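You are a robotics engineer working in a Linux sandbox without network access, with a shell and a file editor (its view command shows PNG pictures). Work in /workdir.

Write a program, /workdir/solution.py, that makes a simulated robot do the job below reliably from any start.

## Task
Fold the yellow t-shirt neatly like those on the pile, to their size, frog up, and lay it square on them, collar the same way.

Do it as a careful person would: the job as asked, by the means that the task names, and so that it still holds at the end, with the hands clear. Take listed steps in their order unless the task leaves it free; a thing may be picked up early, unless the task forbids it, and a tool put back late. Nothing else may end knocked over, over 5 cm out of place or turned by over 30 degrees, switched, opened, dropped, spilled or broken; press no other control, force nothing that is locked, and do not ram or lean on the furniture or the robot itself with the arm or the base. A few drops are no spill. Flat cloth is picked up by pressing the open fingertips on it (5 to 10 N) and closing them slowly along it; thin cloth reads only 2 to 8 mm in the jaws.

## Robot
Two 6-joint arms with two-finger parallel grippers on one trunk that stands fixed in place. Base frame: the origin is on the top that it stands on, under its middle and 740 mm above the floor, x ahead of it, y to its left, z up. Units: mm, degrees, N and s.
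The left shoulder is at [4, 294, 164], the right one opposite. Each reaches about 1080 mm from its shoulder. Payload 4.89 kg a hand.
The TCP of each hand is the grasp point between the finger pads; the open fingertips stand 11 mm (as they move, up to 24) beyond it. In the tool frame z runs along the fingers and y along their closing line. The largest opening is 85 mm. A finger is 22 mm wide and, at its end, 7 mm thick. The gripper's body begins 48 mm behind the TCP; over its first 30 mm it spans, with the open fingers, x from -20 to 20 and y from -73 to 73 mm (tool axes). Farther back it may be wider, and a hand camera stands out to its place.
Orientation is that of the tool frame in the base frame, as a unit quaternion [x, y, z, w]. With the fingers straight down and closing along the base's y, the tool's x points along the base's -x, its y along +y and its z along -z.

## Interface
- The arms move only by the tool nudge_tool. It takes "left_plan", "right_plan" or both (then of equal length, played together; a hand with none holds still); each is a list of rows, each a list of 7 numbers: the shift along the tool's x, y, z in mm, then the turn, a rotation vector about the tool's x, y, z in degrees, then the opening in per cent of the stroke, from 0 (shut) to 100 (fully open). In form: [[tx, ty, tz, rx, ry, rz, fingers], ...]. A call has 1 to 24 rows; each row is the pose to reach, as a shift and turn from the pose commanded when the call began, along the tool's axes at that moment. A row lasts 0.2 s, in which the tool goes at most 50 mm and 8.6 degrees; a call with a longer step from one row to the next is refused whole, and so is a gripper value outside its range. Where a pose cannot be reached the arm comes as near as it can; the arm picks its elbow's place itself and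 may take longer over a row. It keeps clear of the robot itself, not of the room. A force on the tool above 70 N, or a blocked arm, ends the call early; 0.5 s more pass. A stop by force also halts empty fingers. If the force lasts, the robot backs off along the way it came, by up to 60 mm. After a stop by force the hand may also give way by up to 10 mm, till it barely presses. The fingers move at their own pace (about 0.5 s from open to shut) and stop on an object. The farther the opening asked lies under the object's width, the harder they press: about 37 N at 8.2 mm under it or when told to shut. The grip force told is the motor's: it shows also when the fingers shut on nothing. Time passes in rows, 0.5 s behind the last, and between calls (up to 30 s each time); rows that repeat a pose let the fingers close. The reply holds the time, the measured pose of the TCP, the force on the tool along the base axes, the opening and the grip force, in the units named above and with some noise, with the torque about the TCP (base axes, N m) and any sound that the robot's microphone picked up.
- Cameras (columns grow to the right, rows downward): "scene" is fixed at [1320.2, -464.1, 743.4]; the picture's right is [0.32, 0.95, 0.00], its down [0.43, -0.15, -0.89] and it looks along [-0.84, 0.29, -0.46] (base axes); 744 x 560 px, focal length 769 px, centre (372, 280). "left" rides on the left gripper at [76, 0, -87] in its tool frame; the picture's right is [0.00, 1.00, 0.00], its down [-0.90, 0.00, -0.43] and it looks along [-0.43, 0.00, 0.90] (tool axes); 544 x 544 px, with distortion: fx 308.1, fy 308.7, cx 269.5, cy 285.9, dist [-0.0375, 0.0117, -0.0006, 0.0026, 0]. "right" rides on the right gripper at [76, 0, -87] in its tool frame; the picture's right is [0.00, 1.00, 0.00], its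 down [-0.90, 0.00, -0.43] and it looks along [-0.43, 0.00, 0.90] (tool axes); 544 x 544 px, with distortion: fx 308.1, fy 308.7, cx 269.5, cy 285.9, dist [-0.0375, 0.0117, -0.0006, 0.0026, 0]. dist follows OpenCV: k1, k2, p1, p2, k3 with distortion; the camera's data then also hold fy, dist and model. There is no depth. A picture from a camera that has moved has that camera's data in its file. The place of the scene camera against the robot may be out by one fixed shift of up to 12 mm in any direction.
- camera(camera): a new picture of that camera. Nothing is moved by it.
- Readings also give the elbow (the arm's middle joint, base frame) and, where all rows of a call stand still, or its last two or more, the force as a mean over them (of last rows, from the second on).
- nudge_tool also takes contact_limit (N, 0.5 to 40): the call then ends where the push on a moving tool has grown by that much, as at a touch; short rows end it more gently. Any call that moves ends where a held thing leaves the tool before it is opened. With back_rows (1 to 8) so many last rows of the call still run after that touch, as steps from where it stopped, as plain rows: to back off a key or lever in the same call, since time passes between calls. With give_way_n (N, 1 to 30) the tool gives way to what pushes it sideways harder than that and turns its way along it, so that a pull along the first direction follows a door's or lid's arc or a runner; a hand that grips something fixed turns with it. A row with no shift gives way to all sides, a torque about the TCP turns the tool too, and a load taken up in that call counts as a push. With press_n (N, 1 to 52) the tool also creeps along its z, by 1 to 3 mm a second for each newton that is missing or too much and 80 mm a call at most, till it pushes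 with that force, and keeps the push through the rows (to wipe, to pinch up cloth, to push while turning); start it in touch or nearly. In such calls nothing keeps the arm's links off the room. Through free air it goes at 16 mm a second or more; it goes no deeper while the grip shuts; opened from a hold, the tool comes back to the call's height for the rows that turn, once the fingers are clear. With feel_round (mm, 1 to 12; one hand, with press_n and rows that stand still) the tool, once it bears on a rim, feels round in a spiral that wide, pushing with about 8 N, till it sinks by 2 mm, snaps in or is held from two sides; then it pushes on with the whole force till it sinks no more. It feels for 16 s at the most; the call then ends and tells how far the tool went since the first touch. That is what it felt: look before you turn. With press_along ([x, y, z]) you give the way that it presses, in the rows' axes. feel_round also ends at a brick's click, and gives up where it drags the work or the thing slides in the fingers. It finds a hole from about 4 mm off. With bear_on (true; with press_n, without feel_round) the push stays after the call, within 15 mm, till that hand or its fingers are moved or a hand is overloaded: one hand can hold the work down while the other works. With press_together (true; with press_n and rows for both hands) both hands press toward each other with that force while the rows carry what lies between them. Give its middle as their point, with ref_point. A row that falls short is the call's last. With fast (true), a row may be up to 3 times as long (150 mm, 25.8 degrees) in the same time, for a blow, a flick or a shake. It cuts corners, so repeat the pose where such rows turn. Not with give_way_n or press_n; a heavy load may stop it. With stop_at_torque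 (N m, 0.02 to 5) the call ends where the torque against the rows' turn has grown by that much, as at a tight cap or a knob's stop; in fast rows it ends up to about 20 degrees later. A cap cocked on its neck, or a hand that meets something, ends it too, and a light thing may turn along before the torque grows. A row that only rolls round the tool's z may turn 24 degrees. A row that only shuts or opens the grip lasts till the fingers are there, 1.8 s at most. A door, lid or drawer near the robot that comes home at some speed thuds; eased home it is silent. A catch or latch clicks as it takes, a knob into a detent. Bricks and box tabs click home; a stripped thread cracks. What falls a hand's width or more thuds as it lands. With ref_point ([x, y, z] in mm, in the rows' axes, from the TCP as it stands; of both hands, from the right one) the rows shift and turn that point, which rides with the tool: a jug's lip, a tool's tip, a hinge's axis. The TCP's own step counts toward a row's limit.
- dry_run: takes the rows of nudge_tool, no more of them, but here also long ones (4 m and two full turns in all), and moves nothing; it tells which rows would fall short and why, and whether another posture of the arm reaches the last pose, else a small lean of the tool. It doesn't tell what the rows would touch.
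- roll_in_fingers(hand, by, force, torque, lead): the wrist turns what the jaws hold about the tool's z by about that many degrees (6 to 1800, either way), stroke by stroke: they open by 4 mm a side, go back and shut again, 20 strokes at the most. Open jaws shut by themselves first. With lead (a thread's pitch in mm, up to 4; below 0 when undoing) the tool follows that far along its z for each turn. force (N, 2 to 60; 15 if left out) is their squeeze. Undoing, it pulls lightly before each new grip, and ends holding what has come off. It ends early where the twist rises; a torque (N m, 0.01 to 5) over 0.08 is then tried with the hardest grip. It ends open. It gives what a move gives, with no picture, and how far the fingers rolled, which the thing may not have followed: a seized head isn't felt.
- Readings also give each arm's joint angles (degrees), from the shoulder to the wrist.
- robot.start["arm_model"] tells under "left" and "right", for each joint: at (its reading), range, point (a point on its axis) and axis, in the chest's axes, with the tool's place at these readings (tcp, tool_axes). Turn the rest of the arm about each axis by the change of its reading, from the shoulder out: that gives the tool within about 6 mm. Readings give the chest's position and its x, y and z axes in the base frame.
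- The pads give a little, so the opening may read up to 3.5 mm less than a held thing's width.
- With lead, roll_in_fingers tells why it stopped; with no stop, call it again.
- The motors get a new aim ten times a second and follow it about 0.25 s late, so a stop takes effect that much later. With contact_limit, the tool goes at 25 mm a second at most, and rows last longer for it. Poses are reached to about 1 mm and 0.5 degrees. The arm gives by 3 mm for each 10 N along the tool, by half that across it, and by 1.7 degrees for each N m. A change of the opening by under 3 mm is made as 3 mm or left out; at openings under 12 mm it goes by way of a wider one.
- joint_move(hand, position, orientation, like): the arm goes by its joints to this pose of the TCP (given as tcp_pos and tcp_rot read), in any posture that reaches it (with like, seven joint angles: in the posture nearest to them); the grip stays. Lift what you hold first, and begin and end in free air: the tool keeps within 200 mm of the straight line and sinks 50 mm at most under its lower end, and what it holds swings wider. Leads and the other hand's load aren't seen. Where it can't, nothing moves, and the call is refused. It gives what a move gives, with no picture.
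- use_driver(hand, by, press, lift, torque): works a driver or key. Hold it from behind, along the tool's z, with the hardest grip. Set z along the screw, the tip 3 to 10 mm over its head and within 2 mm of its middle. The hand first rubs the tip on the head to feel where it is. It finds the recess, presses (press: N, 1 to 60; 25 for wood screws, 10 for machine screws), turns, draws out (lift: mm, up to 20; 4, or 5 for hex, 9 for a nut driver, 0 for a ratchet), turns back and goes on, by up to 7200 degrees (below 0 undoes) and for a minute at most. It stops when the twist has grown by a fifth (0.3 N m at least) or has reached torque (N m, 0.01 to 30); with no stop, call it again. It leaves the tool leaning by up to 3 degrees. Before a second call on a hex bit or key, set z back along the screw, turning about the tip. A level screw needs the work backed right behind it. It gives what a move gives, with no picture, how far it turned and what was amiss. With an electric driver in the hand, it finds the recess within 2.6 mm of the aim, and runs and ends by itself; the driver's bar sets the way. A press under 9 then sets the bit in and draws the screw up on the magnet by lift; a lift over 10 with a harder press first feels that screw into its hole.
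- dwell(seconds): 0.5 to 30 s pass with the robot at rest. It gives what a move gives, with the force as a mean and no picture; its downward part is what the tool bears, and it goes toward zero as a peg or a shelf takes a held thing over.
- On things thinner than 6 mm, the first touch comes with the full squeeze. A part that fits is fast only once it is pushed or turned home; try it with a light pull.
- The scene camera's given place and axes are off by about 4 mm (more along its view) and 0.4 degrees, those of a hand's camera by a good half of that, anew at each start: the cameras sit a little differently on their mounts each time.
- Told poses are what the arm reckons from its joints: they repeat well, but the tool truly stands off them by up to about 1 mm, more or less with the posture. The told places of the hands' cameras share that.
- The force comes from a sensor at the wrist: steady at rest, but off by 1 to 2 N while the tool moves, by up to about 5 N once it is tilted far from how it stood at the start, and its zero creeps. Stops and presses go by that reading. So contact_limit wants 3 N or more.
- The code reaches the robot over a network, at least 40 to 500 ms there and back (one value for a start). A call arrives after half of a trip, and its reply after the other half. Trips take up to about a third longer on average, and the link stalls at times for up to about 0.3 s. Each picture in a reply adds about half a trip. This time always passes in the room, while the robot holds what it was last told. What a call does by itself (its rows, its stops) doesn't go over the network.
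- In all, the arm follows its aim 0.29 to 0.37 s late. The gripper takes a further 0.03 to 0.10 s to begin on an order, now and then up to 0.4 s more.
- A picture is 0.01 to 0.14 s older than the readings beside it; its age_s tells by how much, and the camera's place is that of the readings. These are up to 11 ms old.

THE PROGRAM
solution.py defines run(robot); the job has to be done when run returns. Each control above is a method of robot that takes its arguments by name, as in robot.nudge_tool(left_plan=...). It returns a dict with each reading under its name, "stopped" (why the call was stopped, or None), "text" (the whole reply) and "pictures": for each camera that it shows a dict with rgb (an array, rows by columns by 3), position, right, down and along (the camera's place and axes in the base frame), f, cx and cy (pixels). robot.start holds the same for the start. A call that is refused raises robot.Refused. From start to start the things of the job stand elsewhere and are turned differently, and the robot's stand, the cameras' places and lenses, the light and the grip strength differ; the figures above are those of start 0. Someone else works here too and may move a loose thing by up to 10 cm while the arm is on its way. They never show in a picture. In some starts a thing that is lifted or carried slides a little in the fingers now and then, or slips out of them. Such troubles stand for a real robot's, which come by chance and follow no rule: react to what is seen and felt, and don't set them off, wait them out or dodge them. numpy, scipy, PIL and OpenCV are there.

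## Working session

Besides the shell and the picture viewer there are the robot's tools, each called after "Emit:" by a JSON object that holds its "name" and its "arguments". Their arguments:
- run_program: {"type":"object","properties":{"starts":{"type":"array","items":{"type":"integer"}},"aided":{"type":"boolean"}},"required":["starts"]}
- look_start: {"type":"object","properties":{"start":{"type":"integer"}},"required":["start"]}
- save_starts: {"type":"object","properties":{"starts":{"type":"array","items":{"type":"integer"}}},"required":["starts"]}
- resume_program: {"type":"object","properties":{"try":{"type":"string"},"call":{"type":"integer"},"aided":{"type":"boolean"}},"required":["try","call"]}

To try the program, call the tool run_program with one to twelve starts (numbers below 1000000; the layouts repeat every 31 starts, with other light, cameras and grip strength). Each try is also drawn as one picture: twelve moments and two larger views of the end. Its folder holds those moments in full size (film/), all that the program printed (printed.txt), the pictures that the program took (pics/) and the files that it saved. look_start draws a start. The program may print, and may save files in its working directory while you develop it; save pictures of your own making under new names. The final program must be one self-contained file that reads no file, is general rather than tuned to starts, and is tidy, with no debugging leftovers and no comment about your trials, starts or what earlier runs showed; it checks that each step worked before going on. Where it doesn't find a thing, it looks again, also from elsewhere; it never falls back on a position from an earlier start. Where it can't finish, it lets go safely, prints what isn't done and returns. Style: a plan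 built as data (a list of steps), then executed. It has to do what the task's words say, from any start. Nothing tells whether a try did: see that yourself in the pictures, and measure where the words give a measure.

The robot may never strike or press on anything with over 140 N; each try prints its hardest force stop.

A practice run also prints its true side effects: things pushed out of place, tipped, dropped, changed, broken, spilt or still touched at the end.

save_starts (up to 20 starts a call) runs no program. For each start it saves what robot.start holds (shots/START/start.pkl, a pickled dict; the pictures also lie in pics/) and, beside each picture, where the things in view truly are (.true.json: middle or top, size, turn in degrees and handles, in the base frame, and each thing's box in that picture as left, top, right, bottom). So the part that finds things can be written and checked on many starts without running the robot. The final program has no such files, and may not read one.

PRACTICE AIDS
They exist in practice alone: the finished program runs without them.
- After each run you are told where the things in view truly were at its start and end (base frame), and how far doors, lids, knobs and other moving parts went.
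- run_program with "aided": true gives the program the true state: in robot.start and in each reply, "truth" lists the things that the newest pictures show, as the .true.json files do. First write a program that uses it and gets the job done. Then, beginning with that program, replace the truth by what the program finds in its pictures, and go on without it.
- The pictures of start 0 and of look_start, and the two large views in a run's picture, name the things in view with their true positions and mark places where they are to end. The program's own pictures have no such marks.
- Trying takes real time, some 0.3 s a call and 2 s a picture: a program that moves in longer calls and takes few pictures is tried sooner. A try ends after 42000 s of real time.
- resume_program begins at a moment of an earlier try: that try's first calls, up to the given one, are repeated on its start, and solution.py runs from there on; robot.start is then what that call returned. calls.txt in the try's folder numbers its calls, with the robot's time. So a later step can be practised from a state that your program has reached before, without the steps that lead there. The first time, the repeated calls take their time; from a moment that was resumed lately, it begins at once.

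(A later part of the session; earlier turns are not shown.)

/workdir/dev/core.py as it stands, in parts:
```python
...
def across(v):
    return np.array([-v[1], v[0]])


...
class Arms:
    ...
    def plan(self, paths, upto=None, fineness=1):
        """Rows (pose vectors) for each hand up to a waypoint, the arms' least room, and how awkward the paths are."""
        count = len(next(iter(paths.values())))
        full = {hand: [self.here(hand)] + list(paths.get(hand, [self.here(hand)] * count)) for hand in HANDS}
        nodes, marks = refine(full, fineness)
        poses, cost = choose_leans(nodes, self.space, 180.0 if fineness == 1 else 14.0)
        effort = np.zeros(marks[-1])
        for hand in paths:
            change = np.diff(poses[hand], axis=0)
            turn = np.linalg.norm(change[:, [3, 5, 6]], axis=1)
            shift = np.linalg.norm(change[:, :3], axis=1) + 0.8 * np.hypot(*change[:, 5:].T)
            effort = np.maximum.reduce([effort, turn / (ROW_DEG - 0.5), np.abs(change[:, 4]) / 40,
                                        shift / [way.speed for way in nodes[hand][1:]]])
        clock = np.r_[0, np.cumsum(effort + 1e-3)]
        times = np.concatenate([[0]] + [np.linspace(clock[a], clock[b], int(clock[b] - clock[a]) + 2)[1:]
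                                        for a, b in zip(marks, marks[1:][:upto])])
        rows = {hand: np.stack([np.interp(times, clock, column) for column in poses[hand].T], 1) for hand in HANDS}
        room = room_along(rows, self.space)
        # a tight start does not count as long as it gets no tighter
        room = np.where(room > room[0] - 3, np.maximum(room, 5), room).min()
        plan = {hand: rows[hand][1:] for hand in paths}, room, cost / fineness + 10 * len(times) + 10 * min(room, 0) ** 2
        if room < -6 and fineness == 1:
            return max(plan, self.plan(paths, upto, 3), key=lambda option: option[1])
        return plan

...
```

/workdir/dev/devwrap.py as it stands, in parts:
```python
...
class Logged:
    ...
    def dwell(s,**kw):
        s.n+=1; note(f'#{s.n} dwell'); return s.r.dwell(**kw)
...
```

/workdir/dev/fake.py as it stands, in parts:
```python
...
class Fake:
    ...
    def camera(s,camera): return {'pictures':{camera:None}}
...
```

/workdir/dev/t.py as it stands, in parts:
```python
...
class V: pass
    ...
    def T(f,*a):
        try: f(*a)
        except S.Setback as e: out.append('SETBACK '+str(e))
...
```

```bash
cd /workdir; cat dev/handle.py; cat dev/plan.py dev/devwrap.py dev/main.py dev/keys.py
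```

```text
# ---------------------------------------------------------------- handling cloth

PRESS = 7.0
RELEASE_LEAN = 58.0       # the hand leans this far to lay a turned-over edge down flat


@dataclass
class Grip:
    """One hand's part in a carry: where it pinches, the heading of its closing line, and where it goes from there.

    The yaws of the route count from the yaw of the pinch."""
    spot: np.ndarray
    closing: float
    route: list = ()
    top: float = 7.0
    opening: float = OPENING
    lean: tuple = (0.0, 0.0)

    def path(self, yaw):
        """Two waypoints down to the cloth, then the route."""
        down = [Way(at(self.spot, self.top + rise), yaw, self.opening, self.lean, 45.0, self.opening > 0) for rise in (60, 0)]
        return down + [replace(way, yaw=way.yaw + yaw) for way in self.route]


def edge_grip(mask, outside, inward, least=4.5, tilt=5.0, opening=OPENING, top=5.0):
    """A grip across the edge that is met on the way in from outside, and the place of the cloth under its inner finger."""
    outer = first_footing(mask, outside, inward, least)
    inner = outer + inward * (opening + FINGER)
    return Grip((outer + inner) / 2, heading(inward), (), top, opening, -tilt * inward), inner


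def assign(grips, idle, hands, space):
    """Picks the hands and yaws that suit these grips best; returns the arms' room, those hands and the paths of both."""
    options = []
    for order in itertools.permutations(hands, len(grips)):
        for yaws in itertools.product(*([wrap(grip.closing - 90), wrap(grip.closing + 90)] for grip in grips)):
            paths = {hand: grip.path(yaw) for hand, grip, yaw in zip(order, grips, yaws)}
            count = len(paths[order[0]])
            paths = {hand: paths.get(hand, [idle[hand]] * count) for hand in HANDS}
            poses, cost = choose_leans(refine(paths)[0], space)
            options.append((cost + 0.5 * max(np.abs(yaws)), poses, order, paths))
    _, poses, order, paths = min(options, key=lambda option: option[0])
    return room_along(poses, space).min(), order, paths


def span_between(grips):
    """The length of cloth that is left between two pinches."""
    line = grips[0].spot - grips[1].spot
    return np.linalg.norm(line) - sum(grip.opening / 4 * abs(direction(grip.closing) @ unit(line)) for grip in grips)


def together(grips, route):
    """Two grips that keep the cloth between them taut while their middle follows a route."""
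    angle, span = heading(grips[0].spot - grips[1].spot), span_between(grips)
    return [replace(grip, route=[replace(way, tip=way.tip + at(direction(angle + way.yaw), 0) * sign * span / 2) for way in route])
            for grip, sign in zip(grips, (1, -1))]


def hoisting(start, end, height, turn):
    """The route that lifts cloth at one place and hangs it up, turned, over another."""
    return [Way(at(start, 110), 0.0, 0.0)] + [
        Way(at(start + share * (end - start), 110 + (height - 110) * min(1.6 * share, 1)), share * turn, 0.0)
        for share in (0.3, 0.65, 1.0)]


def releasing(end, rest, travel, turn, lean):
    """The route that puts a pinch down at this height, opens it and draws the fingers out along the way it travelled."""
    away = end + travel * (10 + 0.35 * lean)
    return [Way(at(end, rest), turn, 0.0, travel * lean), Way(at(end, rest), turn, 26.0, travel * lean),
            Way(at(away, rest + 20), turn, 26.0, travel * lean), Way(at(away, rest + 75), turn, 26.0, travel * lean * 0.6)]


def laying(start, end, travel, length, turn, drag):
    """The route that hangs cloth of this length up, lays it down so that it trails behind a place, and lets go."""
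    first = end - travel * (length + drag)
    return hoisting(start, first, length + 25, turn) + [
        Way(at(first + travel * 45, length - 20), turn, 0.0),
        Way(at(end - travel * 55, 40), turn, 0.0)] + releasing(end, 5.0, travel, turn, 0.0)


def folding(grip, end, rest):
    """The route that folds a pinched spot over to a place and lets it go at this height."""
    radius, inward = np.linalg.norm(end - grip.spot) / 2, unit(end - grip.spot)
    route = [Way(at(grip.spot + inward * radius * far, radius * high + rest * far / 2 + 4), 0.0, 0.0,
                 inward * RELEASE_LEAN * part + np.multiply(grip.lean, 1 - part))
             for far, high, part in ((0.3, 0.7, 0.25), (1.0, 0.85, 0.6), (1.7, 0.5, 0.9))]
    return route + releasing(end, rest, inward, 0.0, RELEASE_LEAN)


def sweeping(start, end, height):
    """The route that brushes down what stands up between two places, with the fingers trailing."""
    lean = 0.6 * RELEASE_LEAN * unit(end - start)
    return [Way(at(place, height + rise), 0.0, 26.0, lean, speed=speed)
            for place, rise, speed in ((start, 50, ROW_MM), (start, 0, ROW_MM), (end, 0, 30), (end, 65, ROW_MM))]


def turning_over(start, inward, length, foot, travel):
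    """The route that hangs a folded shirt up by its open end, stands its fold on the pile and lays it down from there."""
    turn = wrap(heading(travel) - heading(inward))
    lifted, end = start + inward * length * 0.8, foot + travel * length
    lean, hung = RELEASE_LEAN * travel, length + PILE_HEIGHT
    route = [Way(at(start + inward * 15, 45), 0.0, 0.0, speed=25),
             Way(at(start + inward * 55, length * 0.75), 0.0, 0.0, speed=30),
             Way(at(lifted, hung + 35), 0.0, 0.0, speed=30),
             Way(at((lifted + foot) / 2, hung + 45), turn / 2, 0.0, speed=32),
             Way(at(foot - travel * 10, hung + 35), turn, 0.0, speed=22),
             Way(at(foot, hung + 2), turn, 0.0, speed=15)]
    route += [Way(at(foot + travel * length * far, PILE_HEIGHT + 12 * far + length * high), turn, 0.0, lean * part, 120, speed=25)
              for far, high, part in ((0.35, 0.8, 0.4), (0.75, 0.42, 0.8))]
    return route + [Way(at(end, PILE_HEIGHT + 6), turn, 0.0, lean, 120, speed=20),
                    Way(at(end, PILE_HEIGHT + 5), turn, 30.0, lean, 120),
                    Way(at(end + travel * 50, PILE_HEIGHT + 12), turn, 30.0, lean, 120, speed=25),
                    Way(at(end + travel * 30, PILE_HEIGHT + 80), turn, 30.0)]


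# ---------------------------------------------------------------- the plan

@dataclass
class Step:
    """Something to do, how to see that it is done, how often to try, and whether the shirt still lies fit for another try."""
    name: str
    act: Callable
    done: Callable
    tries: int = 1
    fit_to_retry: Callable = lambda job: True


PLAN = [
    Step("find the pile", Job.survey, Job.knows_pile, 2),
    Step("spread the shirt face down", Job.spread, Job.lies_flat, 9),
    Step("fold in the first side", partial(Job.fold_side, sign=1), partial(Job.side_folded, sign=1), 3, Job.in_place),
    Step("fold in the second side", partial(Job.fold_side, sign=-1), partial(Job.side_folded, sign=-1), 3, Job.in_place),
    Step("fold the hem up to the shoulders", Job.fold_half, Job.halved, 3, Job.in_place),
    Step("turn the shirt over onto the pile", Job.lay_on_pile, Job.on_pile, 3, lambda job: not job.laid and job.halved()),
    Step("smooth the shoulders", Job.smooth, partial(Job.on_pile, margin=22.0)),
]
START_OVER_AT, ROUNDS = 1, 1


def carry_out(job, step):
    """Tries a step until a fresh look shows it done."""
    for _ in range(step.tries):
        note("STEP", step.name)
        try:
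            step.act(job)
        except Setback as setback:
            note("setback", setback)
            job.let_go()
        job.look()
        if step.done(job):
            return True
        if not step.fit_to_retry(job):
            break
    return False


def execute(job):
    """Goes through the plan, and spreads the shirt anew if a fold turns out badly; returns the steps that are not done."""
    index, rounds = 0, 1
    try:
        while index < len(PLAN):
            if carry_out(job, PLAN[index]):
                index += 1
            elif index > START_OVER_AT and rounds < ROUNDS:
                index, rounds = START_OVER_AT, rounds + 1
            else:
                break
    except Setback as setback:
        print("Stopped: %s." % setback)
        job.let_go()
    return PLAN[index:]


def run(robot):
    left = execute(Job(robot))
    print("Not done: %s." % "; ".join(step.name for step in left) if left else "The shirt lies folded on the pile.")


import time, json
np.set_printoptions(precision=1, suppress=True, linewidth=200)
def note(*a):
    with open('log.txt','a') as f: print(*a,file=f)
class Logged:
    def __init__(s,robot): s.r=robot; s.start=robot.start; s.Refused=robot.Refused; s.n=0; s.t=robot.start.get('t',0)
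    def nudge_tool(s,**kw):
        t0=time.time(); s.n+=1
        try: o=s.r.nudge_tool(**kw)
        except s.Refused as e: note(f'#{s.n} REFUSED',e,time.time()-t0); raise
        hs=[h for h in HANDS if h+'_plan' in kw]
        note(f"#{s.n} t={o['t']:.1f} (+{o['t']-s.t:.1f}) real={time.time()-t0:.0f} rows={len(kw[hs[0]+'_plan'])}",{k:v for k,v in kw.items() if not k.endswith('plan')} or '',o['stopped'] or '',*re.findall('.*out of reach.*',o['text']))
        s.t=o['t']
        for h in hs:
            ax=Rotation.from_quat(o[h+'_tcp_rot']).as_matrix(); y,l=yaw_and_lean(ax)
            note(f"      {h} tip {np.array(o[h+'_tcp_pos'])+TIP*ax[:,2]} yaw {y:.0f} lean {l} F {o[h+'_force']} w {o[h+'_gripper_width']} gf {o[h+'_finger_force']}")
        return o
    def dwell(s,**kw):
        s.n+=1; note(f'#{s.n} dwell'); return s.r.dwell(**kw)
    def camera(s,**kw):
        s.n+=1; o=s.r.camera(**kw)
        tr=[x for x in o.get('truth',[]) or [] if x['name']=='yellow t-shirt']
        note(f"#{s.n} pic {kw['camera']}",json.dumps({k:v for k,v in tr[0].items() if k in('own_corners','lies_open','neck','top_z','centre','corners')}) if tr else '')
        return o
def which(robot):
    k=np.r_[robot.start['left_tcp_pos'],robot.start['right_tcp_pos']]
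    return min(KEYS,key=lambda n:np.abs(k-KEYS[n]).sum())
_run=run
def run(robot):
    note('wall',time.time())
    Job.variant=int(np.abs(robot.start['left_tcp_pos']).sum()*10)%3
    note('variant',Job.variant)
    _run(Logged(robot))
    note('wall',time.time())
KEYS={0: [601.1, 35.0, 290.5, 598.9, -434.0, 290.7], 1: [424.3, 485.1, 337.5, 474.7, -6.7, 340.4], 2: [531.4, 463.0, 362.6, 559.8, -39.0, 276.3], 3: [556.5, 67.9, 317.3, 470.1, -305.1, 342.5], 4: [463.9, 100.5, 359.7, 492.9, -344.8, 354.3], 5: [474.9, 11.6, 297.0, 555.8, -434.1, 357.1], 6: [554.0, 86.7, 334.8, 519.1, -480.5, 345.8], 7: [474.0, -5.6, 294.8, 518.8, -556.1, 361.6], 8: [560.0, 34.0, 316.8, 568.9, -378.7, 313.0], 9: [552.5, 96.1, 304.6, 609.3, -414.6, 332.9], 10: [557.4, 62.3, 287.4, 533.2, -451.3, 337.9], 11: [546.8, 124.5, 256.8, 571.7, -489.1, 302.3], 12: [554.2, 527.8, 340.9, 473.3, 39.4, 307.0], 13: [557.8, 53.7, 292.4, 599.9, -433.8, 316.3], 14: [556.4, 70.5, 307.5, 461.8, -392.3, 355.6], 15: [504.2, 466.7, 294.3, 560.6, -20.4, 325.2], 16: [462.1, 569.5, 289.8, 388.2, 21.9, 342.9], 17: [465.6, 392.2, 309.1, 561.1, -11.0, 320.1], 18: [584.2, 127.8, 297.2, 580.7, -530.6, 320.6], 19: [560.2, 25.7, 313.7, 567.6, -551.7, 281.2], 20: [387.6, -19.6, 354.8, 608.3, -512.2, 272.3], 21: [511.9, 499.1, 328.9, 473.7, 26.4, 276.3], 22: [545.6, 497.9, 364.1, 473.9, 26.0, 318.8], 23: [474.3, 20.2, 275.7, 501.5, -348.1, 353.0], 24: [482.4, 460.1, 358.1, 560.4, -33.0, 314.7], 25: [547.0, 124.2, 321.6, 454.1, -329.9, 339.3], 26: [474.7, -8.8, 257.6, 468.3, -377.0, 333.3], 27: [559.5, 42.3, 274.1, 566.0, -425.4, 332.5], 28: [558.9, 51.1, 289.3, 541.9, -328.0, 313.9], 29: [475.4, 416.7, 285.9, 474.6, 18.3, 280.9], 30: [450.4, 408.1, 309.8, 386.8, 32.7, 355.6]}
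```

```bash
cd /workdir; sed -n 1,330p dev/job.py
```

```text
# ---------------------------------------------------------------- the job

def note(*text):
    pass


IDLE = {hand: Way(np.array([400.0, 420 * SIDE[hand], 260.0]), 0.0, STROKE, slack=30) for hand in HANDS}


def eye_over(xy, height, tilt=12.0):
    """The hand's pose that puts its camera over a place."""
    return Way(at(xy, height) - tool_axes(0.0, (tilt, 0.0))[0] @ [76, 0, -87 - TIP], 0.0, STROKE, (tilt, 0.0), slack=15)


class Job:
    variant = dict(sweep=True, stroke=0, quick=False, opening=56.0)

    def __init__(self, robot):
        self.arms = Arms(robot)
        self.pile = self.view = self.shirt = self.body = self.top_view = None
        self.edge = 550.0
        self.side = 1.0
        self.moves = []
        self.weak_pinches = 0
        self.laid = False

    # ---- looking

    @property
    def near(self):
        """The hand on the free side of the table."""
        return HANDS[int(self.side > 0)]

    @property
    def far(self):
        """The hand on the pile's side."""
        return HANDS[int(self.side < 0)]

    def parking(self):
        x, y = self.pile.middle
        return {self.near: eye_over((440, -150 * self.side), 665),
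                self.far: eye_over((np.clip(x + 20, 290, 440), self.side * np.clip(abs(y), 270, 320)), 520)}

    def survey(self):
        for x, y in ((400, 240), (300, 260), (470, 180)):
            self.arms.travel({hand: [eye_over((x, y * SIDE[hand]), 560)] for hand in HANDS})
            pictures = [self.arms.picture(hand) for hand in HANDS]
            piles = [pile for pile in map(find_pile, pictures) if pile]
            if piles:
                self.pile = piles[0]
                self.side = np.sign(self.pile.middle[1])
                views = [TopView(picture, 4.0) for picture in pictures]
                self.edge = min(view.far_edge() for view in views)
                if not any(view.shows_floor_beyond(self.edge) for view in views):
                    self.arms.space.front = self.edge + 85
                self.arms.space.side[self.near] += 70
                note("pile", self.pile, "edge", self.edge, self.arms.space)
                return

    def knows_pile(self):
        return self.pile is not None

    def off_pile(self, view):
        """The largest piece of cloth beside the pile."""
        corners = self.pile.corners(10)
        shape = np.concatenate([view.shifted(corners, z) for z in (0, PILE_HEIGHT + 25 * self.laid)])
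        beside = view.cloth & ~paint(cv2.convexHull(shape.astype(np.float32))[:, 0])
        return next(iter(pieces(ndimage.binary_opening(beside, iterations=2), 4000)), None)

    def look(self):
        if self.pile is None:
            return
        poses = self.parking()
        self.arms.travel({hand: [pose] for hand, pose in poses.items()})
        picture = self.arms.picture(self.far)
        if self.laid:
            self.top_view = TopView(picture, PILE_HEIGHT + 16)
        else:
            self.pile = find_pile(picture) or self.pile
        self.view = TopView(self.arms.picture(self.near), 4.0)
        for last in (False, False, True):
            self.shirt = self.off_pile(self.view)
            if last or (self.laid if self.shirt is None else self.view.shows_all_of(self.shirt)):
                break
            x, y = (250, 0) if self.shirt is None else GRID[grow(self.shirt, 5) & ~self.view.seen].mean(0)
            eye = np.clip(x + 60, 280, 620), -self.side * np.clip(-self.side * y, 0, 300)
            self.arms.travel({self.near: [eye_over(eye, 480)], self.far: [poses[self.far]]})
            self.view.add(TopView(self.arms.picture(self.near), 4.0))
        if self.shirt is None and not self.laid:
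            raise Setback("the shirt is not in sight")

    def shows_print(self, hem):
        """Whether the print shows at its distance from the hem, which no flap from above reaches."""
        along = (GRID - hem[0]) @ across(unit(hem[1] - hem[0]))
        return ((self.view.water | self.view.frog) & self.shirt & (along > 180) & (along < 250)).sum() * PX ** 2 > 150

    def rim(self):
        """The shirt's outline, along and across its body."""
        return self.body.local(outline(self.shirt)).T

    # ---- room on the table

    def place_for(self, half, angle, spread, x_wanted):
        """The pose near this heading in which a shape lies best on the free table.

        The shape is given by half its outline: along, across, and how far each point must stay from the table's far edge."""
        along, aside, margin = np.r_[half, np.multiply(half, [1, -1, 1])].T
        options = []
        middles = np.stack(np.meshgrid(np.arange(250, 500, 5), -self.side * np.arange(0, 320, 10)), -1).reshape(-1, 1, 2)
        for turn in np.arange(-spread, spread + 1, 5):
            points = middles + Box(np.zeros(2), angle + turn, 0, 0).point(along, aside)
            x, y = points[..., 0], np.abs(points[..., 1])
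            over = [33 - self.pile.distance(points), 2 * (x + margin - self.edge), (y - 420) / 2,
                    (200 - np.hypot(x - 60, y - 420)) / 2, (150 - np.hypot(x, y)) / 2]
            cost = sum(np.maximum(part, 0).max(1) ** 2 for part in over) + 0.5 * turn ** 2
            cost += 0.01 * middles[:, 0, 1] ** 2 + 0.03 * (middles[:, 0, 0] - x_wanted) ** 2
            options.append((cost.min(), middles[cost.argmin(), 0].astype(float), angle + turn))
        _, middle, angle = min(options, key=lambda option: option[0])
        note("place", middle, angle)
        return middle, direction(angle)

    def folding_heading(self):
        """The collar's heading for folding: away from that of the pile, since the shirt is turned over onto it."""
        return 0.0 if abs(wrap(self.pile.angle)) > 90 else 180.0

    def places(self, axis, turn_over=False):
        """Places for the spread shirt that the hands can turn it to from this axis, those nearest to the folding heading first.

        Yields the shirt's middle, the direction of its collar and the hands' turn."""
        shape = np.c_[SHIRT - [SHIRT_LENGTH / 2, 0], [20, 20, 20, -60, -60, 15, 5]]
        collars = [(self.folding_heading(), 25), (90 * self.side, 15), (-90 * self.side, 15), (self.folding_heading() + 180, 25)]
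        for collar, spread in collars[:3 + turn_over]:
            middle, toward = self.place_for(shape, collar, spread, 410)
            turn = wrap(heading(toward) - heading(axis) + 180 * turn_over)
            if abs(turn) < 135:
                yield middle, toward, turn

    # ---- carrying

    def reach_for(self, choices, hands=HANDS):
        """Goes to the first of these sets of grips that the arms have room for; returns its hands and the routes from there."""
        tried = []
        for grips in choices:
            tried.append(assign(grips, IDLE, hands, self.arms.space))
            if tried[-1][0] > -3:
                break
        room, hands, paths = max(tried, key=lambda option: option[0], default=(-np.inf, (), {}))
        note("take %d room %.0f" % (len(tried), room), {h: (paths[h][1].tip[:2], round(paths[h][1].yaw)) for h in hands})
        if room < -15:
            raise Setback("the arms cannot reach a carry")
        self.arms.travel({hand: path[:2] for hand, path in paths.items()})
        return hands, {hand: path[2:] for hand, path in paths.items()}

    def take(self, choices, hands=HANDS, force=PRESS, **pinch):
        """Reaches for a set of grips and pinches the cloth there; returns the routes."""
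        hands, routes = self.reach_for(choices, hands)
        self.arms.pinch(hands, force, **pinch)
        if not all(self.arms.holds(hand) for hand in hands):
            raise Setback("a pinch came up empty")
        return routes

    def let_go(self):
        """Brings what the hands may hold down over the table, opens them and raises them."""
        ways = {hand: self.arms.here(hand) for hand in HANDS}
        carrying = [hand for hand, way in ways.items() if way.opening < 10 and way.tip[2] > 90]
        back = max([0.0] + [ways[hand].tip[0] - (self.edge - 150) for hand in carrying])
        paths = {}
        for hand, way in ways.items():
            over = way
            if hand in carrying:
                over = replace(way, tip=way.tip - [back, 0, 0], slack=45)
                way = replace(over, tip=at(over.tip, 90))
            opened = replace(way, opening=max(way.opening, 50))
            paths[hand] = [over, way, opened, replace(opened, tip=at(way.tip, max(way.tip[2], 150)), lean=(0.0, 0.0), slack=45)]
        self.arms.send(self.arms.plan(paths)[0])

    # ---- spreading

    def lay_by_one(self, grip):
        """Hangs the shirt from one pinch and lays it out long."""
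        middle, travel = self.place_for([[-270, 60, 20], [-150, 80, 20], [0, 90, 20], [200, 0, 30]], -90 * self.side, 30, 400)
        turn = np.clip(wrap(heading(travel) - grip.closing + 90, 180), -45, 45)
        route = laying(grip.spot, middle + 200 * travel, travel, 460, turn, -10)
        route = self.take([[replace(grip, route=route)]], [self.near])
        self.laid = False
        self.arms.move(route)

    def lay_by_two(self, grips, choices, length, widest=0.0):
        """Hangs the shirt between two pinches, draws it taut and lays it down; a choice is (end, travel, turn)."""
        routes = self.take(together(grips, laying((grips[0].spot + grips[1].spot) / 2, end, travel, length, turn, 40))
                           for end, travel, turn in choices)
        line = routes["left"][3].tip - routes["right"][3].tip
        span, outward = np.linalg.norm(line), unit(line)
        if widest > span + 12:
            taut = {hand: replace(route[3], tip=route[3].tip + SIDE[hand] * outward * (widest - span) / 2)
                    for hand, route in routes.items()}
            self.arms.move({hand: route[:4] + [taut[hand]] for hand, route in routes.items()}, upto=4)
            self.arms.move({hand: [replace(way, lean=self.arms.pose[hand].lean, slack=9, speed=5)]
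                            for hand, way in taut.items()}, contact_limit=3.5)
            gained = np.linalg.norm(self.arms.pose["left"].tip - self.arms.pose["right"].tip) - 4 - span
            note("span", span, "gained", gained)
            routes = {hand: [replace(way, tip=way.tip + SIDE[hand] * outward * gained / 2) for way in route[4:]]
                      for hand, route in routes.items()}
        self.arms.move(routes)

    def lay_by_ends(self, tips):
        middle, travel = self.place_for([[165, 220, 30], [60, 200, 30], [0, 145, 30], [-80, 145, 30], [-165, 145, 30]], 0.0, 20, 430)
        turn = wrap(heading(across(travel)) - heading(tips[0] - tips[1]), 180)
        turns = [turn, wrap(turn + 180)][:1 + (abs(turn) > 50)]
        self.lay_by_two([Grip(*tip_grip(self.shirt, tip)) for tip in tips],
                        [(middle + 165 * travel, travel, turn) for turn in turns], 335, 430)

    def lay_by_hem(self, hem):
        """Lays the shirt out by its hem, which lets the shoulders and sleeves fall straight."""
        places = self.places(across(unit(hem[1] - hem[0])))
        self.lay_by_two([Grip(*tip_grip(self.shirt, corner)) for corner in hem],
                        ((middle - 218 * toward, -toward, turn) for middle, toward, turn in places), 425, 255)

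    def lay_by_top(self, hem):
        """Lays the shirt face down by its two upper corners, which lets the hem fall straight."""
        frame, rim = Box(np.mean(hem, 0), heading(hem[1] - hem[0]) + 90, 0, 0), outline(self.shirt)
        along, aside = frame.local(rim).T
        grips = [Grip(*tip_grip(self.shirt, rim[(along + 0.55 * sign * aside - 400 * (sign * aside < 110)).argmax()]))
                 for sign in (-1, 1)]
        length = frame.local((grips[0].spot + grips[1].spot) / 2)[0]
        places = self.places(across(unit(grips[1].spot - grips[0].spot)), self.shows_print(hem))
        note("face up", self.shows_print(hem), "length", length)
        self.lay_by_two(grips, ((middle + (length - 200) * toward, toward, turn) for middle, toward, turn in places), length + 30)

    def next_move(self):
        """The move that brings the shirt, as it lies now, nearest to lying flat, and what to take it by."""
        if self.laid and (self.shirt is None or self.shirt.sum() * PX ** 2 < 15000):
            return "one", self.lay_by_one, Grip(self.pile.middle - [0, 40 * self.side], 45.0 * self.side, top=PILE_HEIGHT + 25)
        rim, ends = outline(self.shirt), farthest_pair(self.shirt)
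        if self.laid:
            return "one", self.lay_by_one, Grip(*tip_grip(self.shirt, rim[self.pile.distance(rim).argmax()]), top=10)
        body, off = find_body(self.shirt)
        hem = find_hem(self.view, self.shirt)
        last = self.moves[-1] if self.moves else None
        note("body", body, "off %.0f" % off, "hem", hem, "ends", ends, "area", self.shirt.sum() * PX ** 2)
        if body and body.length > 370 and off < 15:
            hem = [rim[(rim @ direction(body.angle + turn)).argmax()] for turn in (135, -135)]
        if hem and self.moves.count("top") < 3 and self.moves[-3:] != ["turn"] * 3:
            if self.shows_print(hem) or self.moves[-2:] == ["hem", "hem"]:
                return "top", self.lay_by_top, hem
            return "hem" if abs(wrap(heading(hem[1] - hem[0]) + 90 - self.folding_heading())) < 135 else "turn", self.lay_by_hem, hem
        if last == "ends":
            deepest = rim[np.abs((rim - ends[0]) @ across(unit(ends[1] - ends[0]))).argmax()]
            return "deepest", self.lay_by_ends, (deepest, rim[np.linalg.norm(rim - deepest, axis=1).argmax()])
        if last in ("one", "hem", "turn", "top") and not hem and np.linalg.norm(ends[0] - ends[1]) > 320:
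            return "ends", self.lay_by_ends, ends
        tip = rim[np.linalg.norm(rim - GRID[self.shirt].mean(0), axis=1).argmax()]
        return "one", self.lay_by_one, Grip(*tip_grip(self.shirt, tip), top=10)

    def spread(self):
        name, move, hold = self.next_move()
        note("MOVE", name)
        self.moves = [] if name == "one" else self.moves
        self.moves.append("dropped")
        move(hold)
        self.moves[-1] = name

    def lies_flat(self):
        if self.laid or self.moves[-1] not in ("hem", "turn") or (self.view.frog & self.shirt).sum() * PX ** 2 > 150:
            return False
        self.body, off = find_body(self.shirt)
        if self.body is None or abs(wrap(self.body.angle - self.folding_heading())) > 45:
            return False
        aside = self.rim()[1]
        note("flat?", self.body, "off %.1f" % off, "sleeves", aside.min(), aside.max())
        beyond = self.body.point(np.array([-1, -1, 1, 1]) * (self.body.length / 2 - 18), np.array([1, -1, 0.5, -0.5]) * 140)[:, 0] - self.edge
        return self.body.length > 421 and self.body.width > 288 and off < 12 and beyond.max() < -3

    # ---- folding

    def edge_fold(self, outside, inward, crease, loss, rest, sweep=False, **pinch):
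        """The grip that takes an edge, met on the way in from outside, and turns it over a crease."""
        grip, held = edge_grip(self.shirt, outside, inward, **pinch)
        depth = (crease - held) @ inward
        end = held + inward * (2 * depth - loss)
        brush = sweeping(held + inward * (depth + 8), end + inward * 40, rest + 8) if sweep else []
        return replace(grip, route=folding(grip, end, rest) + brush)

    def overhang(self, sign):
        """How far the shirt stands out beyond the line of this side's fold, from the hem to the shoulder."""
        along, aside = self.rim()
        stations = np.arange(along.min() + 20, along.max() - 35, 20)
        return np.array([np.max(sign * aside[np.abs(along - a) < 11], initial=0) for a in stations]) - FOLDED_WIDTH / 2

    def in_place(self):
        """Whether the middle of the body still lies where it was spread."""
        along, aside = self.rim()
        ends = along[np.abs(aside) < 70]
        return len(ends) > 0 and max(abs(ends.min() + self.body.length / 2), abs(ends.max() - self.body.length / 2)) < 18

    def fold_side(self, sign):
        body, half = self.body, FOLDED_WIDTH / 2
        inward = -sign * across(direction(body.angle))
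        along, aside = self.rim()
        aside = sign * aside
        grips = []
        if aside[along < -130].max() > half + 25:
            hem = along[(aside > half) & (aside < half + 50)].min()
            grips.append(self.edge_fold(body.point(hem + 30, sign * 200), inward, body.point(0.0, sign * (half - 16)), 0.0, 6.0,
                                        self.variant['sweep']))
        cuff = np.where(along > 20, aside + 0.4 * along, 0).argmax()
        if aside[along > 20].max() > half + 25:
            sleeve = min(along[cuff], body.length / 2 - (105 if aside[cuff] > 205 else 122))
            grips.append(self.edge_fold(body.point(sleeve, sign * 280), inward, body.point(0.0, sign * (half - 4)), 0.0,
                                        6.0 + 6 * (sign < 0), self.variant['sweep'], least=6.0))
        if not grips:
            raise Setback("the side does not lie straight")
        self.arms.move(self.take([grips] + [[grip] for grip in grips[::-1]]))

    def side_folded(self, sign):
        overhang = self.overhang(sign)
        note("profile", sign, overhang.round())
        return self.in_place() and overhang.max() < 32 and overhang.min() > -28

    def sides(self, first, last):
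        """Where the shirt's two sides run, across the body, between two places along it."""
        along, aside = self.rim()
        within = (along > first) & (along < last)
        return np.median(aside[within & (aside > 30)]), np.median(aside[within & (aside < -30)])

    def fold_half(self):
        body, along = self.body, self.rim()[0]
        sides = self.sides(along.min() + 15, along.min() + 55)
```

```bash
cd /workdir; sed -n 330,420p dev/job.py; cat dev/t.py dev/fake.py dev/smoke.py dev/why.py
```

```text
        sides = self.sides(along.min() + 15, along.min() + 55)
        crease = body.point(along.max() - FOLDED_LENGTH - 4)
        note("hem sides", sides)
        self.arms.move(self.take([[
            self.edge_fold(body.point(along.min() - 20, side - sign * 19), direction(body.angle), crease, 20.0, 16.0, least=6.0, top=8.0)
            for side, sign in zip(sides, (1, -1))]]))

    def packet_ends(self):
        """Where the fold and the collar of the halved shirt lie along the body."""
        along, aside = self.rim()
        return np.median(along[along < along.min() + 18]), along.max()

    def halved(self):
        fold, neck = self.packet_ends()
        overhang = np.r_[self.overhang(1), self.overhang(-1)]
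        note("halved", fold, neck, overhang.round())
        return 215 < neck - fold < 262 and overhang.max() < 35 and overhang.min() > -30

    # ---- onto the pile

    def lay_on_pile(self):
        body, inward = self.body, -direction(self.body.angle)
        fold, neck = self.packet_ends()
        middle = np.mean(self.sides(fold + 25, neck - 45))
        opening = np.clip(2 * (neck - fold) - body.length + 10, self.variant['opening'], 66) + 9 * self.weak_pinches
        grips, held = zip(*(edge_grip(self.shirt, body.point(neck + 20, middle + sign * 66), inward, 6.0, 6.0, opening, 6.0)
                            for sign in (1, -1)))
        length = body.local(np.mean(held, 0))[0] - fold + opening / 4 - 12
        note("packet", fold, neck, middle, length, opening)
        route = turning_over((grips[0].spot + grips[1].spot) / 2, inward, length, self.pile.point(-115.0), direction(self.pile.angle))
        quick = self.variant['quick']
        routes = self.take([together(grips, route)], force=10.0, waits=3 + 3 * quick, quick=quick)
        if min(map(self.arms.width, HANDS)) < 4.5 - self.weak_pinches:
            self.weak_pinches += 1
            raise Setback("a pinch missed some of the layers")
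        self.laid, self.weak_pinches = True, 0
        self.arms.move(routes)

    def laid_print(self):
        """The folded shirt that the one print on top of the pile belongs to."""
        prints = [box for box, _ in find_prints(self.top_view) if self.pile.distance(box.middle) < 0]
        return prints[0] if len(prints) == 1 else None

    def on_pile(self, margin=45.0):
        """Whether the shirt lies frog up on the pile, collar the same way, with all of it within a margin of the edges."""
        laid = self.laid and self.shirt is None and self.laid_print()
        if not laid:
            return False
        cloth = min(pieces(self.top_view.cloth, 20000), key=lambda piece: np.linalg.norm(GRID[piece].mean(0) - self.pile.middle))
        shift, turn = self.pile.local(laid.middle), wrap(laid.angle - self.pile.angle)
        beyond = self.pile.distance(outline(cloth)).max()
        note("on pile", shift, turn, beyond)
        return np.abs(shift).max() < margin and abs(turn) < margin / 2 and beyond < margin

    def stroke(self, aside, lag):
        """The grip that strokes a shoulder, which lies short of its place by so much, toward the collar end."""
        pile, z = self.pile, PILE_HEIGHT + (12, 9, 13)[self.variant['stroke']]
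        start, end = pile.point(60.0 - lag, aside), pile.point(60.0 - lag + np.clip(lag + 14, 24, 42), aside)
        return Grip(start, pile.angle, [Way(at(end, z), 0.0, 0.0, speed=12), Way(at(end, z + 70), 0.0, 0.0, speed=25)], z, 0.0)

    def smooth(self):
        """Strokes the shoulders outward with the shut fingers till they lie on those of the pile."""
        for _ in range(4):
            laid = self.laid_print()
            if laid is None:
                return
            lags = {aside: 90 - self.pile.local(laid.point(90.0, aside))[0] for aside in (64.0, -64.0)}
            note("lags", lags)
            strokes = [self.stroke(aside, lag) for aside, lag in lags.items() if lag > 4]
            if not strokes:
                return
            at_once = assign(strokes, IDLE, HANDS, self.arms.space)[0] > 7
            for group in [strokes] if at_once else [[stroke] for stroke in strokes]:
                hands, routes = self.reach_for([group])
                if self.variant['stroke'] == 2:
                    rows = self.arms.plan({hand: routes[hand] for hand in hands}, 1)[0]
                    self.arms.send({hand: np.r_[[self.arms.pose[hand].vector()] * 5, rows[hand]] for hand in hands}, press_n=2.5)
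                    routes = {hand: route[1:] for hand, route in routes.items()}
                self.arms.move(routes)
            self.look()
import sys; sys.path.insert(0,'/workdir/dev')
from fake import *
from why import why
np.set_printoptions(precision=0,suppress=True,linewidth=250)
S=src("core.py","vision.py","handle.py","job.py")
out=[]; V_='-v' in sys.argv; args=[a for a in sys.argv[1:] if a.isdigit()]
S.note=lambda *a: out.append(' '.join(map(str,a)))
def play(self,plan,**o):
    rows,room,c=plan
    if room<0: out.append('ROOM %.0f %s %s'%(room,o,{h:r[-1,:4] for h,r in rows.items()})+(why(S,rows,self.space) if V_ else ''))
    if '-l' in sys.argv: out.append('\n   '+' '.join(f'{h[0]}{r[-1]}' for h,r in rows.items()))
    e=self.send(rows,**o)
    if e: out.append('STOP '+e)
S.Arms.play=play
oa=S.assign
def assign(*a):
    r=oa(*a); out.append('r%.0f'%r[0])
    if r[0]<0 and V_:
        out.append(why(S,S.choose_leans(S.refine(r[2])[0],a[3])[0],a[3]))
    return r
S.assign=assign
class V: pass
for n,(p,sh,edge) in layouts().items():
    if p is None or (args and str(n) not in args): continue
    out.clear(); f=Fake(n); j=S.Job(f); t0=time.time()
    j.arms.move({h:[S.eye_over((400,240*S.SIDE[h]),560)] for h in S.HANDS})
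    j.pile=S.Box(np.array(p[:2],float),p[2],214,182); j.side=np.sign(p[1]); j.edge=edge; j.arms.space.side[j.near]+=70
    if j.side<0: j.arms.space.front=788
    def park(name): j.arms.travel({h:[w] for h,w in j.parking().items()}); out.append('| '+name)
    pf=j.place_for; last=[]
    def place(*a):
        r=pf(*a); last[:]=r[0],S.heading(r[1]); return r
    j.place_for=place
    full=lambda b: S.paint(S.shirt_points(b,np.r_[S.SHIRT,S.SHIRT[::-1]*[1,-1]]))
    def T(f,*a):
        try: f(*a)
        except S.Setback as e: out.append('SETBACK '+str(e))
    park('one'); j.shirt=S.paint(np.array(sh['corners'])[:,:2]); rim=S.outline(j.shirt)
    T(j.lay_by_one,S.Grip(*S.tip_grip(j.shirt,rim[np.linalg.norm(rim-sh['own_corners'][3][:2],axis=1).argmin()])))
    park('ends'); b=S.Box(last[0],last[1],0,0); j.shirt=S.paint(b.point(np.array([-195,-100,215,-100]),np.array([0,80,0,-80])))
    T(j.lay_by_ends,S.farthest_pair(j.shirt))
    def pose():
        a,b=[j.arms.pose[h].tip[:2] for h in S.HANDS]; m=(a+b)/2; t=S.across(S.unit(a-b))
        return m,t*np.sign(t@(np.array([370,-j.side*80])-m))
    b=S.Box(last[0],last[1],330,302); hem=lambda b:[b.point(-b.length/2,151),b.point(-b.length/2,-151)]
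    short=lambda b:S.paint(b.point(np.array([-165,100,135,175,175,135,100,-165]),np.array([151,151,230,230,-230,-230,-151,-151])))
    j.shirt=short(b); up=(n%2==1)!=('-u' in sys.argv); late='-late' in sys.argv
    for k in range(5):
        j.shows_print=lambda h:up
        if (up and not(late and k==0)) or ('-top' in sys.argv and k and done and not topped):
            park('top'); T(j.lay_by_top,hem(b)); m,t=pose(); up=False; topped=True
            L=330 if b.length<400 else 365
            b=S.Box(m+t*(L-b.length/2),S.heading(-t),b.length,302); j.shirt=short(b) if b.length<400 else full(b); out.append('->%.0f'%b.angle)
            continue
        if not k: topped=False
        park('hem'); T(j.lay_by_hem,hem(b)); m,t=pose(); b=S.Box(m+t*228,S.heading(t),428,302); j.shirt=full(b); out.append('->%.0f'%b.angle)
        done=abs(S.wrap(b.angle-j.folding_heading()))<45
        if done and not up and (topped or '-top' not in sys.argv): break
    park('SIDES %s %.0f'%(b.middle,b.angle))
    j.body=b; j.shirt=full(b); T(j.fold_side,1); park(''); T(j.fold_side,-1); park('half')
    j.shirt=S.paint(S.Box(b.middle,b.angle,420,180).corners()); T(j.fold_half); park('pile')
    j.shirt=S.paint(S.Box(b.point(92.),b.angle,240,180).corners()); j.arms.width=lambda h:6.
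    T(j.lay_on_pile); park('smooth'); L=[S.Box(j.pile.point(-20.),j.pile.angle,214,182),None]; j.laid_print=lambda:L.pop(0); j.look=lambda:None
    T(j.smooth); park('off'); j.shirt=None; T(j.spread); park('')
    print(n,np.array(p),edge,'t=%.0f'%(f.o['t']),' '.join(o for o in out if not o.startswith(('span','strip','packet','take','face','place','hem sides','MOVE','lags'))),flush=True)
import sys; sys.path.insert(0,'/workdir/dev')
from ld import *
import numpy as np, cv2
from scipy.spatial.transform import Rotation as Rot
class Refused(Exception): pass
class Fake:
    Refused=Refused
    def __init__(s,n):
        s.start=pickle.load(open(f'/workdir/shots/{n}/start.pkl','rb')); s.o=dict(s.start); s.o['t']=0.; s.o['stopped']=None; s.o['text']=''; s.trace=[]
    def nudge_tool(s,**kw):
        o=dict(s.o)
        for h in ('left','right'):
            if h+'_plan' not in kw: continue
            P=np.array(kw[h+'_plan']); assert 1<=len(P)<=24
            Q=np.r_[np.zeros((1,6)),P[:,:6]]
            d=np.linalg.norm(np.diff(Q[:,:3],axis=0),axis=1); R=Rot.from_rotvec(Q[:,3:],degrees=True); a=np.degrees((R[:-1].inv()*R[1:]).magnitude())
            if d.max()>50 or a.max()>8.6: raise Refused(f'step {d.max():.1f} {a.max():.1f}')
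            R0=Rot.from_quat(o[h+'_tcp_rot'])
            o[h+'_tcp_pos']=list(np.array(o[h+'_tcp_pos'])+R0.apply(P[-1,:3])); o[h+'_tcp_rot']=list((R0*R[-1]).as_quat())
            o[h+'_gripper_width']=max(3.,P[-1,6]*.85); n=len(P)
        o['t']+=0.2*n+0.7; s.o=o; return o
    def camera(s,camera): return {'pictures':{camera:None}}
def layouts():
    L={}
    known={0:(307,285,214),1:(163,-189,1),21:(286,-324,-31),22:(323,-313,-31),24:(254,-268,8),6:(284,313,202)}
    for n in range(31):
        T=[t for g in glob.glob(f'/workdir/shots/{n}/pics/*.true.json') for t in json.load(open(g))['things']]
        p=[t for t in T if t['name'].startswith('folded')]; sh=[t for t in T if t['name']=='yellow t-shirt']
        p=(*p[0]['centre'][:2],p[0]['yaw']+90) if p else known.get(n)
        B=n in (1,2,12,15,16,17,21,22,24,29,30)
        edge=700 if B or n in(27,28) else 545 if n in(7,20,26) else 600 if n==5 else 643
        L[n]=(p,sh[0] if sh else None,edge)
    return L
if __name__=='__main__':
    for n,(p,s,e) in layouts().items(): print(n,p,s and s['centre'],e)
import sys; sys.path.insert(0,'/workdir/dev')
from fake import *
np.set_printoptions(precision=1,suppress=True,linewidth=250)
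S=src("core.py","vision.py","handle.py","job.py","plan.py")
S.note=print
def P(run,n): return glob.glob(f'/workdir/runs/{run}_start27/pics/{n:03d}_*.png')[0]
seq=[P('008',n) for n in (2,3,6,7,16,17,31,32,42,44)]+[P('011',n) for n in (51,52,59,60,68,69,78,79,90,91,90,91)]
f=Fake(27)
def camera(camera):
    g=seq.pop(0); print('PIC',camera,g); assert camera in g
    return {'pictures':{camera:load(g)}}
f.camera=camera
S.run(f)
import numpy as np
NAMES='reach span radius roll front wallE wallT table mast self'.split()
def why(S,poses,er):
    B={};txt=[]
    for h,P in poses.items():
        o=[S.arm_balls(h,v[:3],S.tool_axes(v[3],v[5:]),v[4],er) for v in P]
        B[h]=np.concatenate([x[0] for x in o]); R=np.concatenate([x[1] for x in o])
        k,c=np.unravel_index(R.argmin(),R.shape); txt.append(f'{h[0]}:{NAMES[c]} {R.min():.0f} @{k}/{len(P)} {P[k].round()}')
    if len(B)==2:
        d=np.linalg.norm(B['left'][:,:,None]-B['right'][:,None],axis=-1)-S.RADII[:,None]-S.RADII-8
        k,a,b=np.unravel_index(d.argmin(),d.shape); txt.append(f'gap {d.min():.0f} balls {a},{b} @{k} {poses["left"][k].round()} {poses["right"][k].round()}')
    return '\n     '+'\n     '.join(txt)+'\n'
```

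```bash
cd /workdir/dev; python3 - <<'E'
import re
s=open('core.py').read()
s=s.replace("""            turn = np.linalg.norm(change[:, [3, 5, 6]], axis=1)
""","""            turn = np.hypot(np.abs(change[:, 3]) + np.abs(np.cross(poses[hand][1:, 5:], change[:, 5:])) / 110,
                            np.hypot(*change[:, 5:].T))
""")
open('core.py','w').write(s)
s=open('t.py').read()
s=s.replace("j.shirt=None; T(j.spread)","j.shirt=None; j.laid=True; T(j.spread)")
open('t.py','w').write(s)
s=open('fake.py').read()
s=s.replace("    def camera(s,camera)","    def dwell(s,seconds): return s.o\n    def camera(s,camera)")
open('fake.py','w').write(s)
E
python3 -c "import numpy; print(numpy.__version__)"; (time python3 t.py -v 1 23) 2>&1 | tail -40
```

```text
2.3.5
1 [ 163 -189    1] 700 t=160 | one r9 | ends r9 | top r10 ->-90 | hem r13 ->175 | SIDES [410.  50.] 175 r9 |  r9 | half r8 | pile r-17 
     l:mast 44 @12/20 [  37. -125.  245.  -89.    0.    0.    0.]
     r:wallE -17 @13/20 [  49. -257.  212.   91.    0.   45.   27.]
     gap 12 balls 15,18 @13 [  47. -125.  212.  -89.    0.    9.    9.] [  49. -257.  212.   91.    0.   45.   27.]
 SETBACK the arms cannot reach a carry | smooth r7 r9 r16 | off r7 | 
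23 [294. 189. 184.] 643 t=163 | one r10 | ends r14 | top r10 ->0 | hem r17 ->0 | SIDES [425. -89.] 0 r9 |  r9 | half r10 | pile r7 | smooth r14 r14 | off r10 | 

real	0m32.127s
user	0m31.833s
sys	0m0.188s
```

```bash
cd /workdir/dev; python3 - <<'E'
s=open('core.py').read()
s=s.replace("""            turn = np.hypot(np.abs(change[:, 3]) + np.abs(np.cross(poses[hand][1:, 5:], change[:, 5:])) / 110,
                            np.hypot(*change[:, 5:].T))
""","""            twist = (across(poses[hand][1:, 5:].T) * change[:, 5:].T).sum(0) / 110
            turn = np.hypot(np.abs(change[:, 3]) + np.abs(twist), np.hypot(*change[:, 5:].T))
""")
open('core.py','w').write(s)
E
cd ..; ls runs | tr '\n' ' '; echo; grep -v "^      " runs/013_start32/log.txt | cut -c1-220 | tail -50; cat runs/013_start32/printed.txt
```

```text
002_start1 004_start0 005_start0 005_start3 005_start6 006_start0 006_start1 006_start10 006_start11 006_start18 006_start21 006_start22 006_start24 006_start3 006_start4 006_start6 006_start8 007_start0 007_start1 007_start10 007_start15 007_start18 007_start21 007_start22 007_start26 007_start27 007_start3 007_start5 007_start6 008_start0 008_start1 008_start10 008_start15 008_start18 008_start21 008_start22 008_start26 008_start27 008_start3 008_start5 008_start6 009_start3 010_start27 011_start27 012_start27 013_start31 013_start32 013_start33 013_start34 013_start38 013_start40 013_start44 013_start48 013_start51 013_start53 013_start57 013_start61 014_start53 015_start0 015_start1 015_start2 015_start3 015_start4 015_start5 016_start0 016_start1 016_start2 016_start3 016_start4 016_start5 016_start6 016_start7 
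body Box(middle=array([392.8,  77.6]), angle=np.float64(-178.9859744974173), length=np.float64(414.3262028112491), width=np.float64(282.1803463656531)) off 11 hem None ends (array([210., -42.]), array([608., 216.])) area
MOVE ends
place [450.   0.] 5.0
take 1 room 13 {'right': (array([223.7, -33.7]), 31), 'left': (array([589.2, 201.1]), 38)}
#46 t=129.7 (+5.6) real=30 rows=13  
#47 t=131.5 (+1.8) real=92 rows=4 {'press_n': 7.0} 
#48 t=135.9 (+4.4) real=229 rows=17  
#49 t=140.4 (+4.5) real=189 rows=17  
#50 t=144.1 (+3.7) real=11 rows=14  
#51 pic right {"centre": [517.0, -22.0, 9.0], "corners": [[638.0, -214.0, 8.0], [582.0, 248.0, 6.0], [390.0, 110.0, 9.0], [471.0, -233.0, 7.0]], "top_z": 36.0, "own_corners": [[573.0, 252.0, 9.0], [429.0, 106.0, 2.0], [4
#52 pic left {"centre": [517.0, -22.0, 9.0], "corners": [[638.0, -214.0, 8.0], [582.0, 248.0, 6.0], [390.0, 110.0, 9.0], [471.0, -233.0, 7.0]], "top_z": 36.0, "own_corners": [[573.0, 252.0, 9.0], [429.0, 106.0, 2.0], [48
STEP spread the shirt face down
body None off inf hem None ends (array([ 480., -234.]), array([580., 250.])) area 80400.0
MOVE deepest
place [450.   0.] 5.0
take 1 room 12 {'left': (array([378.6,  -8.6]), -7), 'right': (array([ 621.9, -198.9]), -33)}
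#53 t=149.8 (+5.7) real=34 rows=13  
#54 t=156.2 (+6.4) real=380 rows=4 {'press_n': 7.0} 
#55 t=160.4 (+4.2) real=201 rows=15  
#56 t=162.5 (+2.1) real=87 rows=13 {'contact_limit': 3.5} stopped in row 7 (right hand): the force on the tool changed by as much as was asked; the commanded pose now lies on the row's line, as far along as the tool got
span 304.11330218664983 gained 42.77821994642369
#57 t=167.1 (+4.6) real=166 rows=17  
#58 t=170.5 (+3.4) real=10 rows=12  
#59 pic right {"centre": [478.0, -17.0, 5.0], "corners": [[627.0, -171.0, 13.0], [617.0, 176.0, 4.0], [303.0, 190.0, 2.0], [307.0, -135.0, 7.0]], "top_z": 27.0, "own_corners": [[303.0, 190.0, 2.0], [315.0, -67.0, 3.0], [
#60 pic left {"centre": [478.0, -17.0, 5.0], "corners": [[627.0, -171.0, 13.0], [617.0, 176.0, 4.0], [303.0, 190.0, 2.0], [307.0, -135.0, 7.0]], "top_z": 27.0, "own_corners": [[303.0, 190.0, 2.0], [315.0, -67.0, 3.0], [4
STEP spread the shirt face down
body None off inf hem None ends (array([ 624., -172.]), array([310., 190.])) area 115240.0
MOVE one
place [400.   0.] 90.0
take 1 room 10 {'left': (array([320.7, 170.8]), -61)}
#61 t=175.0 (+4.5) real=20 rows=13  
#62 t=181.5 (+6.5) real=228 rows=4 {'press_n': 7.0} 
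#63 t=186.3 (+4.8) real=140 rows=19  
#64 t=191.2 (+4.9) real=133 rows=19  
#65 t=194.8 (+3.6) real=11 rows=13  
#66 pic right {"centre": [392.0, -79.0, 16.0], "corners": [[439.0, -262.0, 8.0], [400.0, 198.0, 4.0], [391.0, 191.0, 6.0], [345.0, -305.0, 8.0]], "top_z": 42.0, "own_corners": [[392.0, 191.0, 2.0], [401.0, -23.0, 1.0], [
#67 pic left {"centre": [392.0, -79.0, 16.0], "corners": [[439.0, -262.0, 8.0], [400.0, 198.0, 4.0], [391.0, 191.0, 6.0], [345.0, -305.0, 8.0]], "top_z": 42.0, "own_corners": [[392.0, 191.0, 2.0], [401.0, -23.0, 1.0], [3
STEP spread the shirt face down
body None off inf hem None ends (array([ 354., -306.]), array([402., 196.])) area 55236.0
MOVE ends
place [450.   0.] 5.0
take 1 room 17 {'right': (array([ 364.8, -286.9]), 60), 'left': (array([404.2, 172.1]), 5)}
#68 t=200.4 (+5.6) real=26 rows=13  
#69 t=202.6 (+2.2) real=83 rows=4 {'press_n': 7.0} 
#70 t=206.6 (+4.0) real=144 rows=15  
#71 t=210.5 (+3.9) real=120 rows=14  
#72 t=213.7 (+3.2) real=10 rows=11  
#73 pic right {"centre": [498.0, 0.0, 8.0], "corners": [[635.0, -221.0, 12.0], [577.0, 250.0, 10.0], [315.0, 100.0, 5.0], [462.0, -181.0, 11.0]], "top_z": 30.0, "own_corners": [[553.0, 249.0, 2.0], [374.0, 25.0, 20.0], [
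#74 pic left {"centre": [498.0, 0.0, 8.0], "corners": [[635.0, -221.0, 12.0], [577.0, 250.0, 10.0], [315.0, 100.0, 5.0], [462.0, -181.0, 11.0]], "top_z": 30.0, "own_corners": [[553.0, 249.0, 2.0], [374.0, 25.0, 20.0], [6
wall 1798457274.2151265
Not done: spread the shirt face down; fold in the first side; fold in the second side; fold the hem up to the shoulders; turn the shirt over onto the pile; smooth the shoulders.
```

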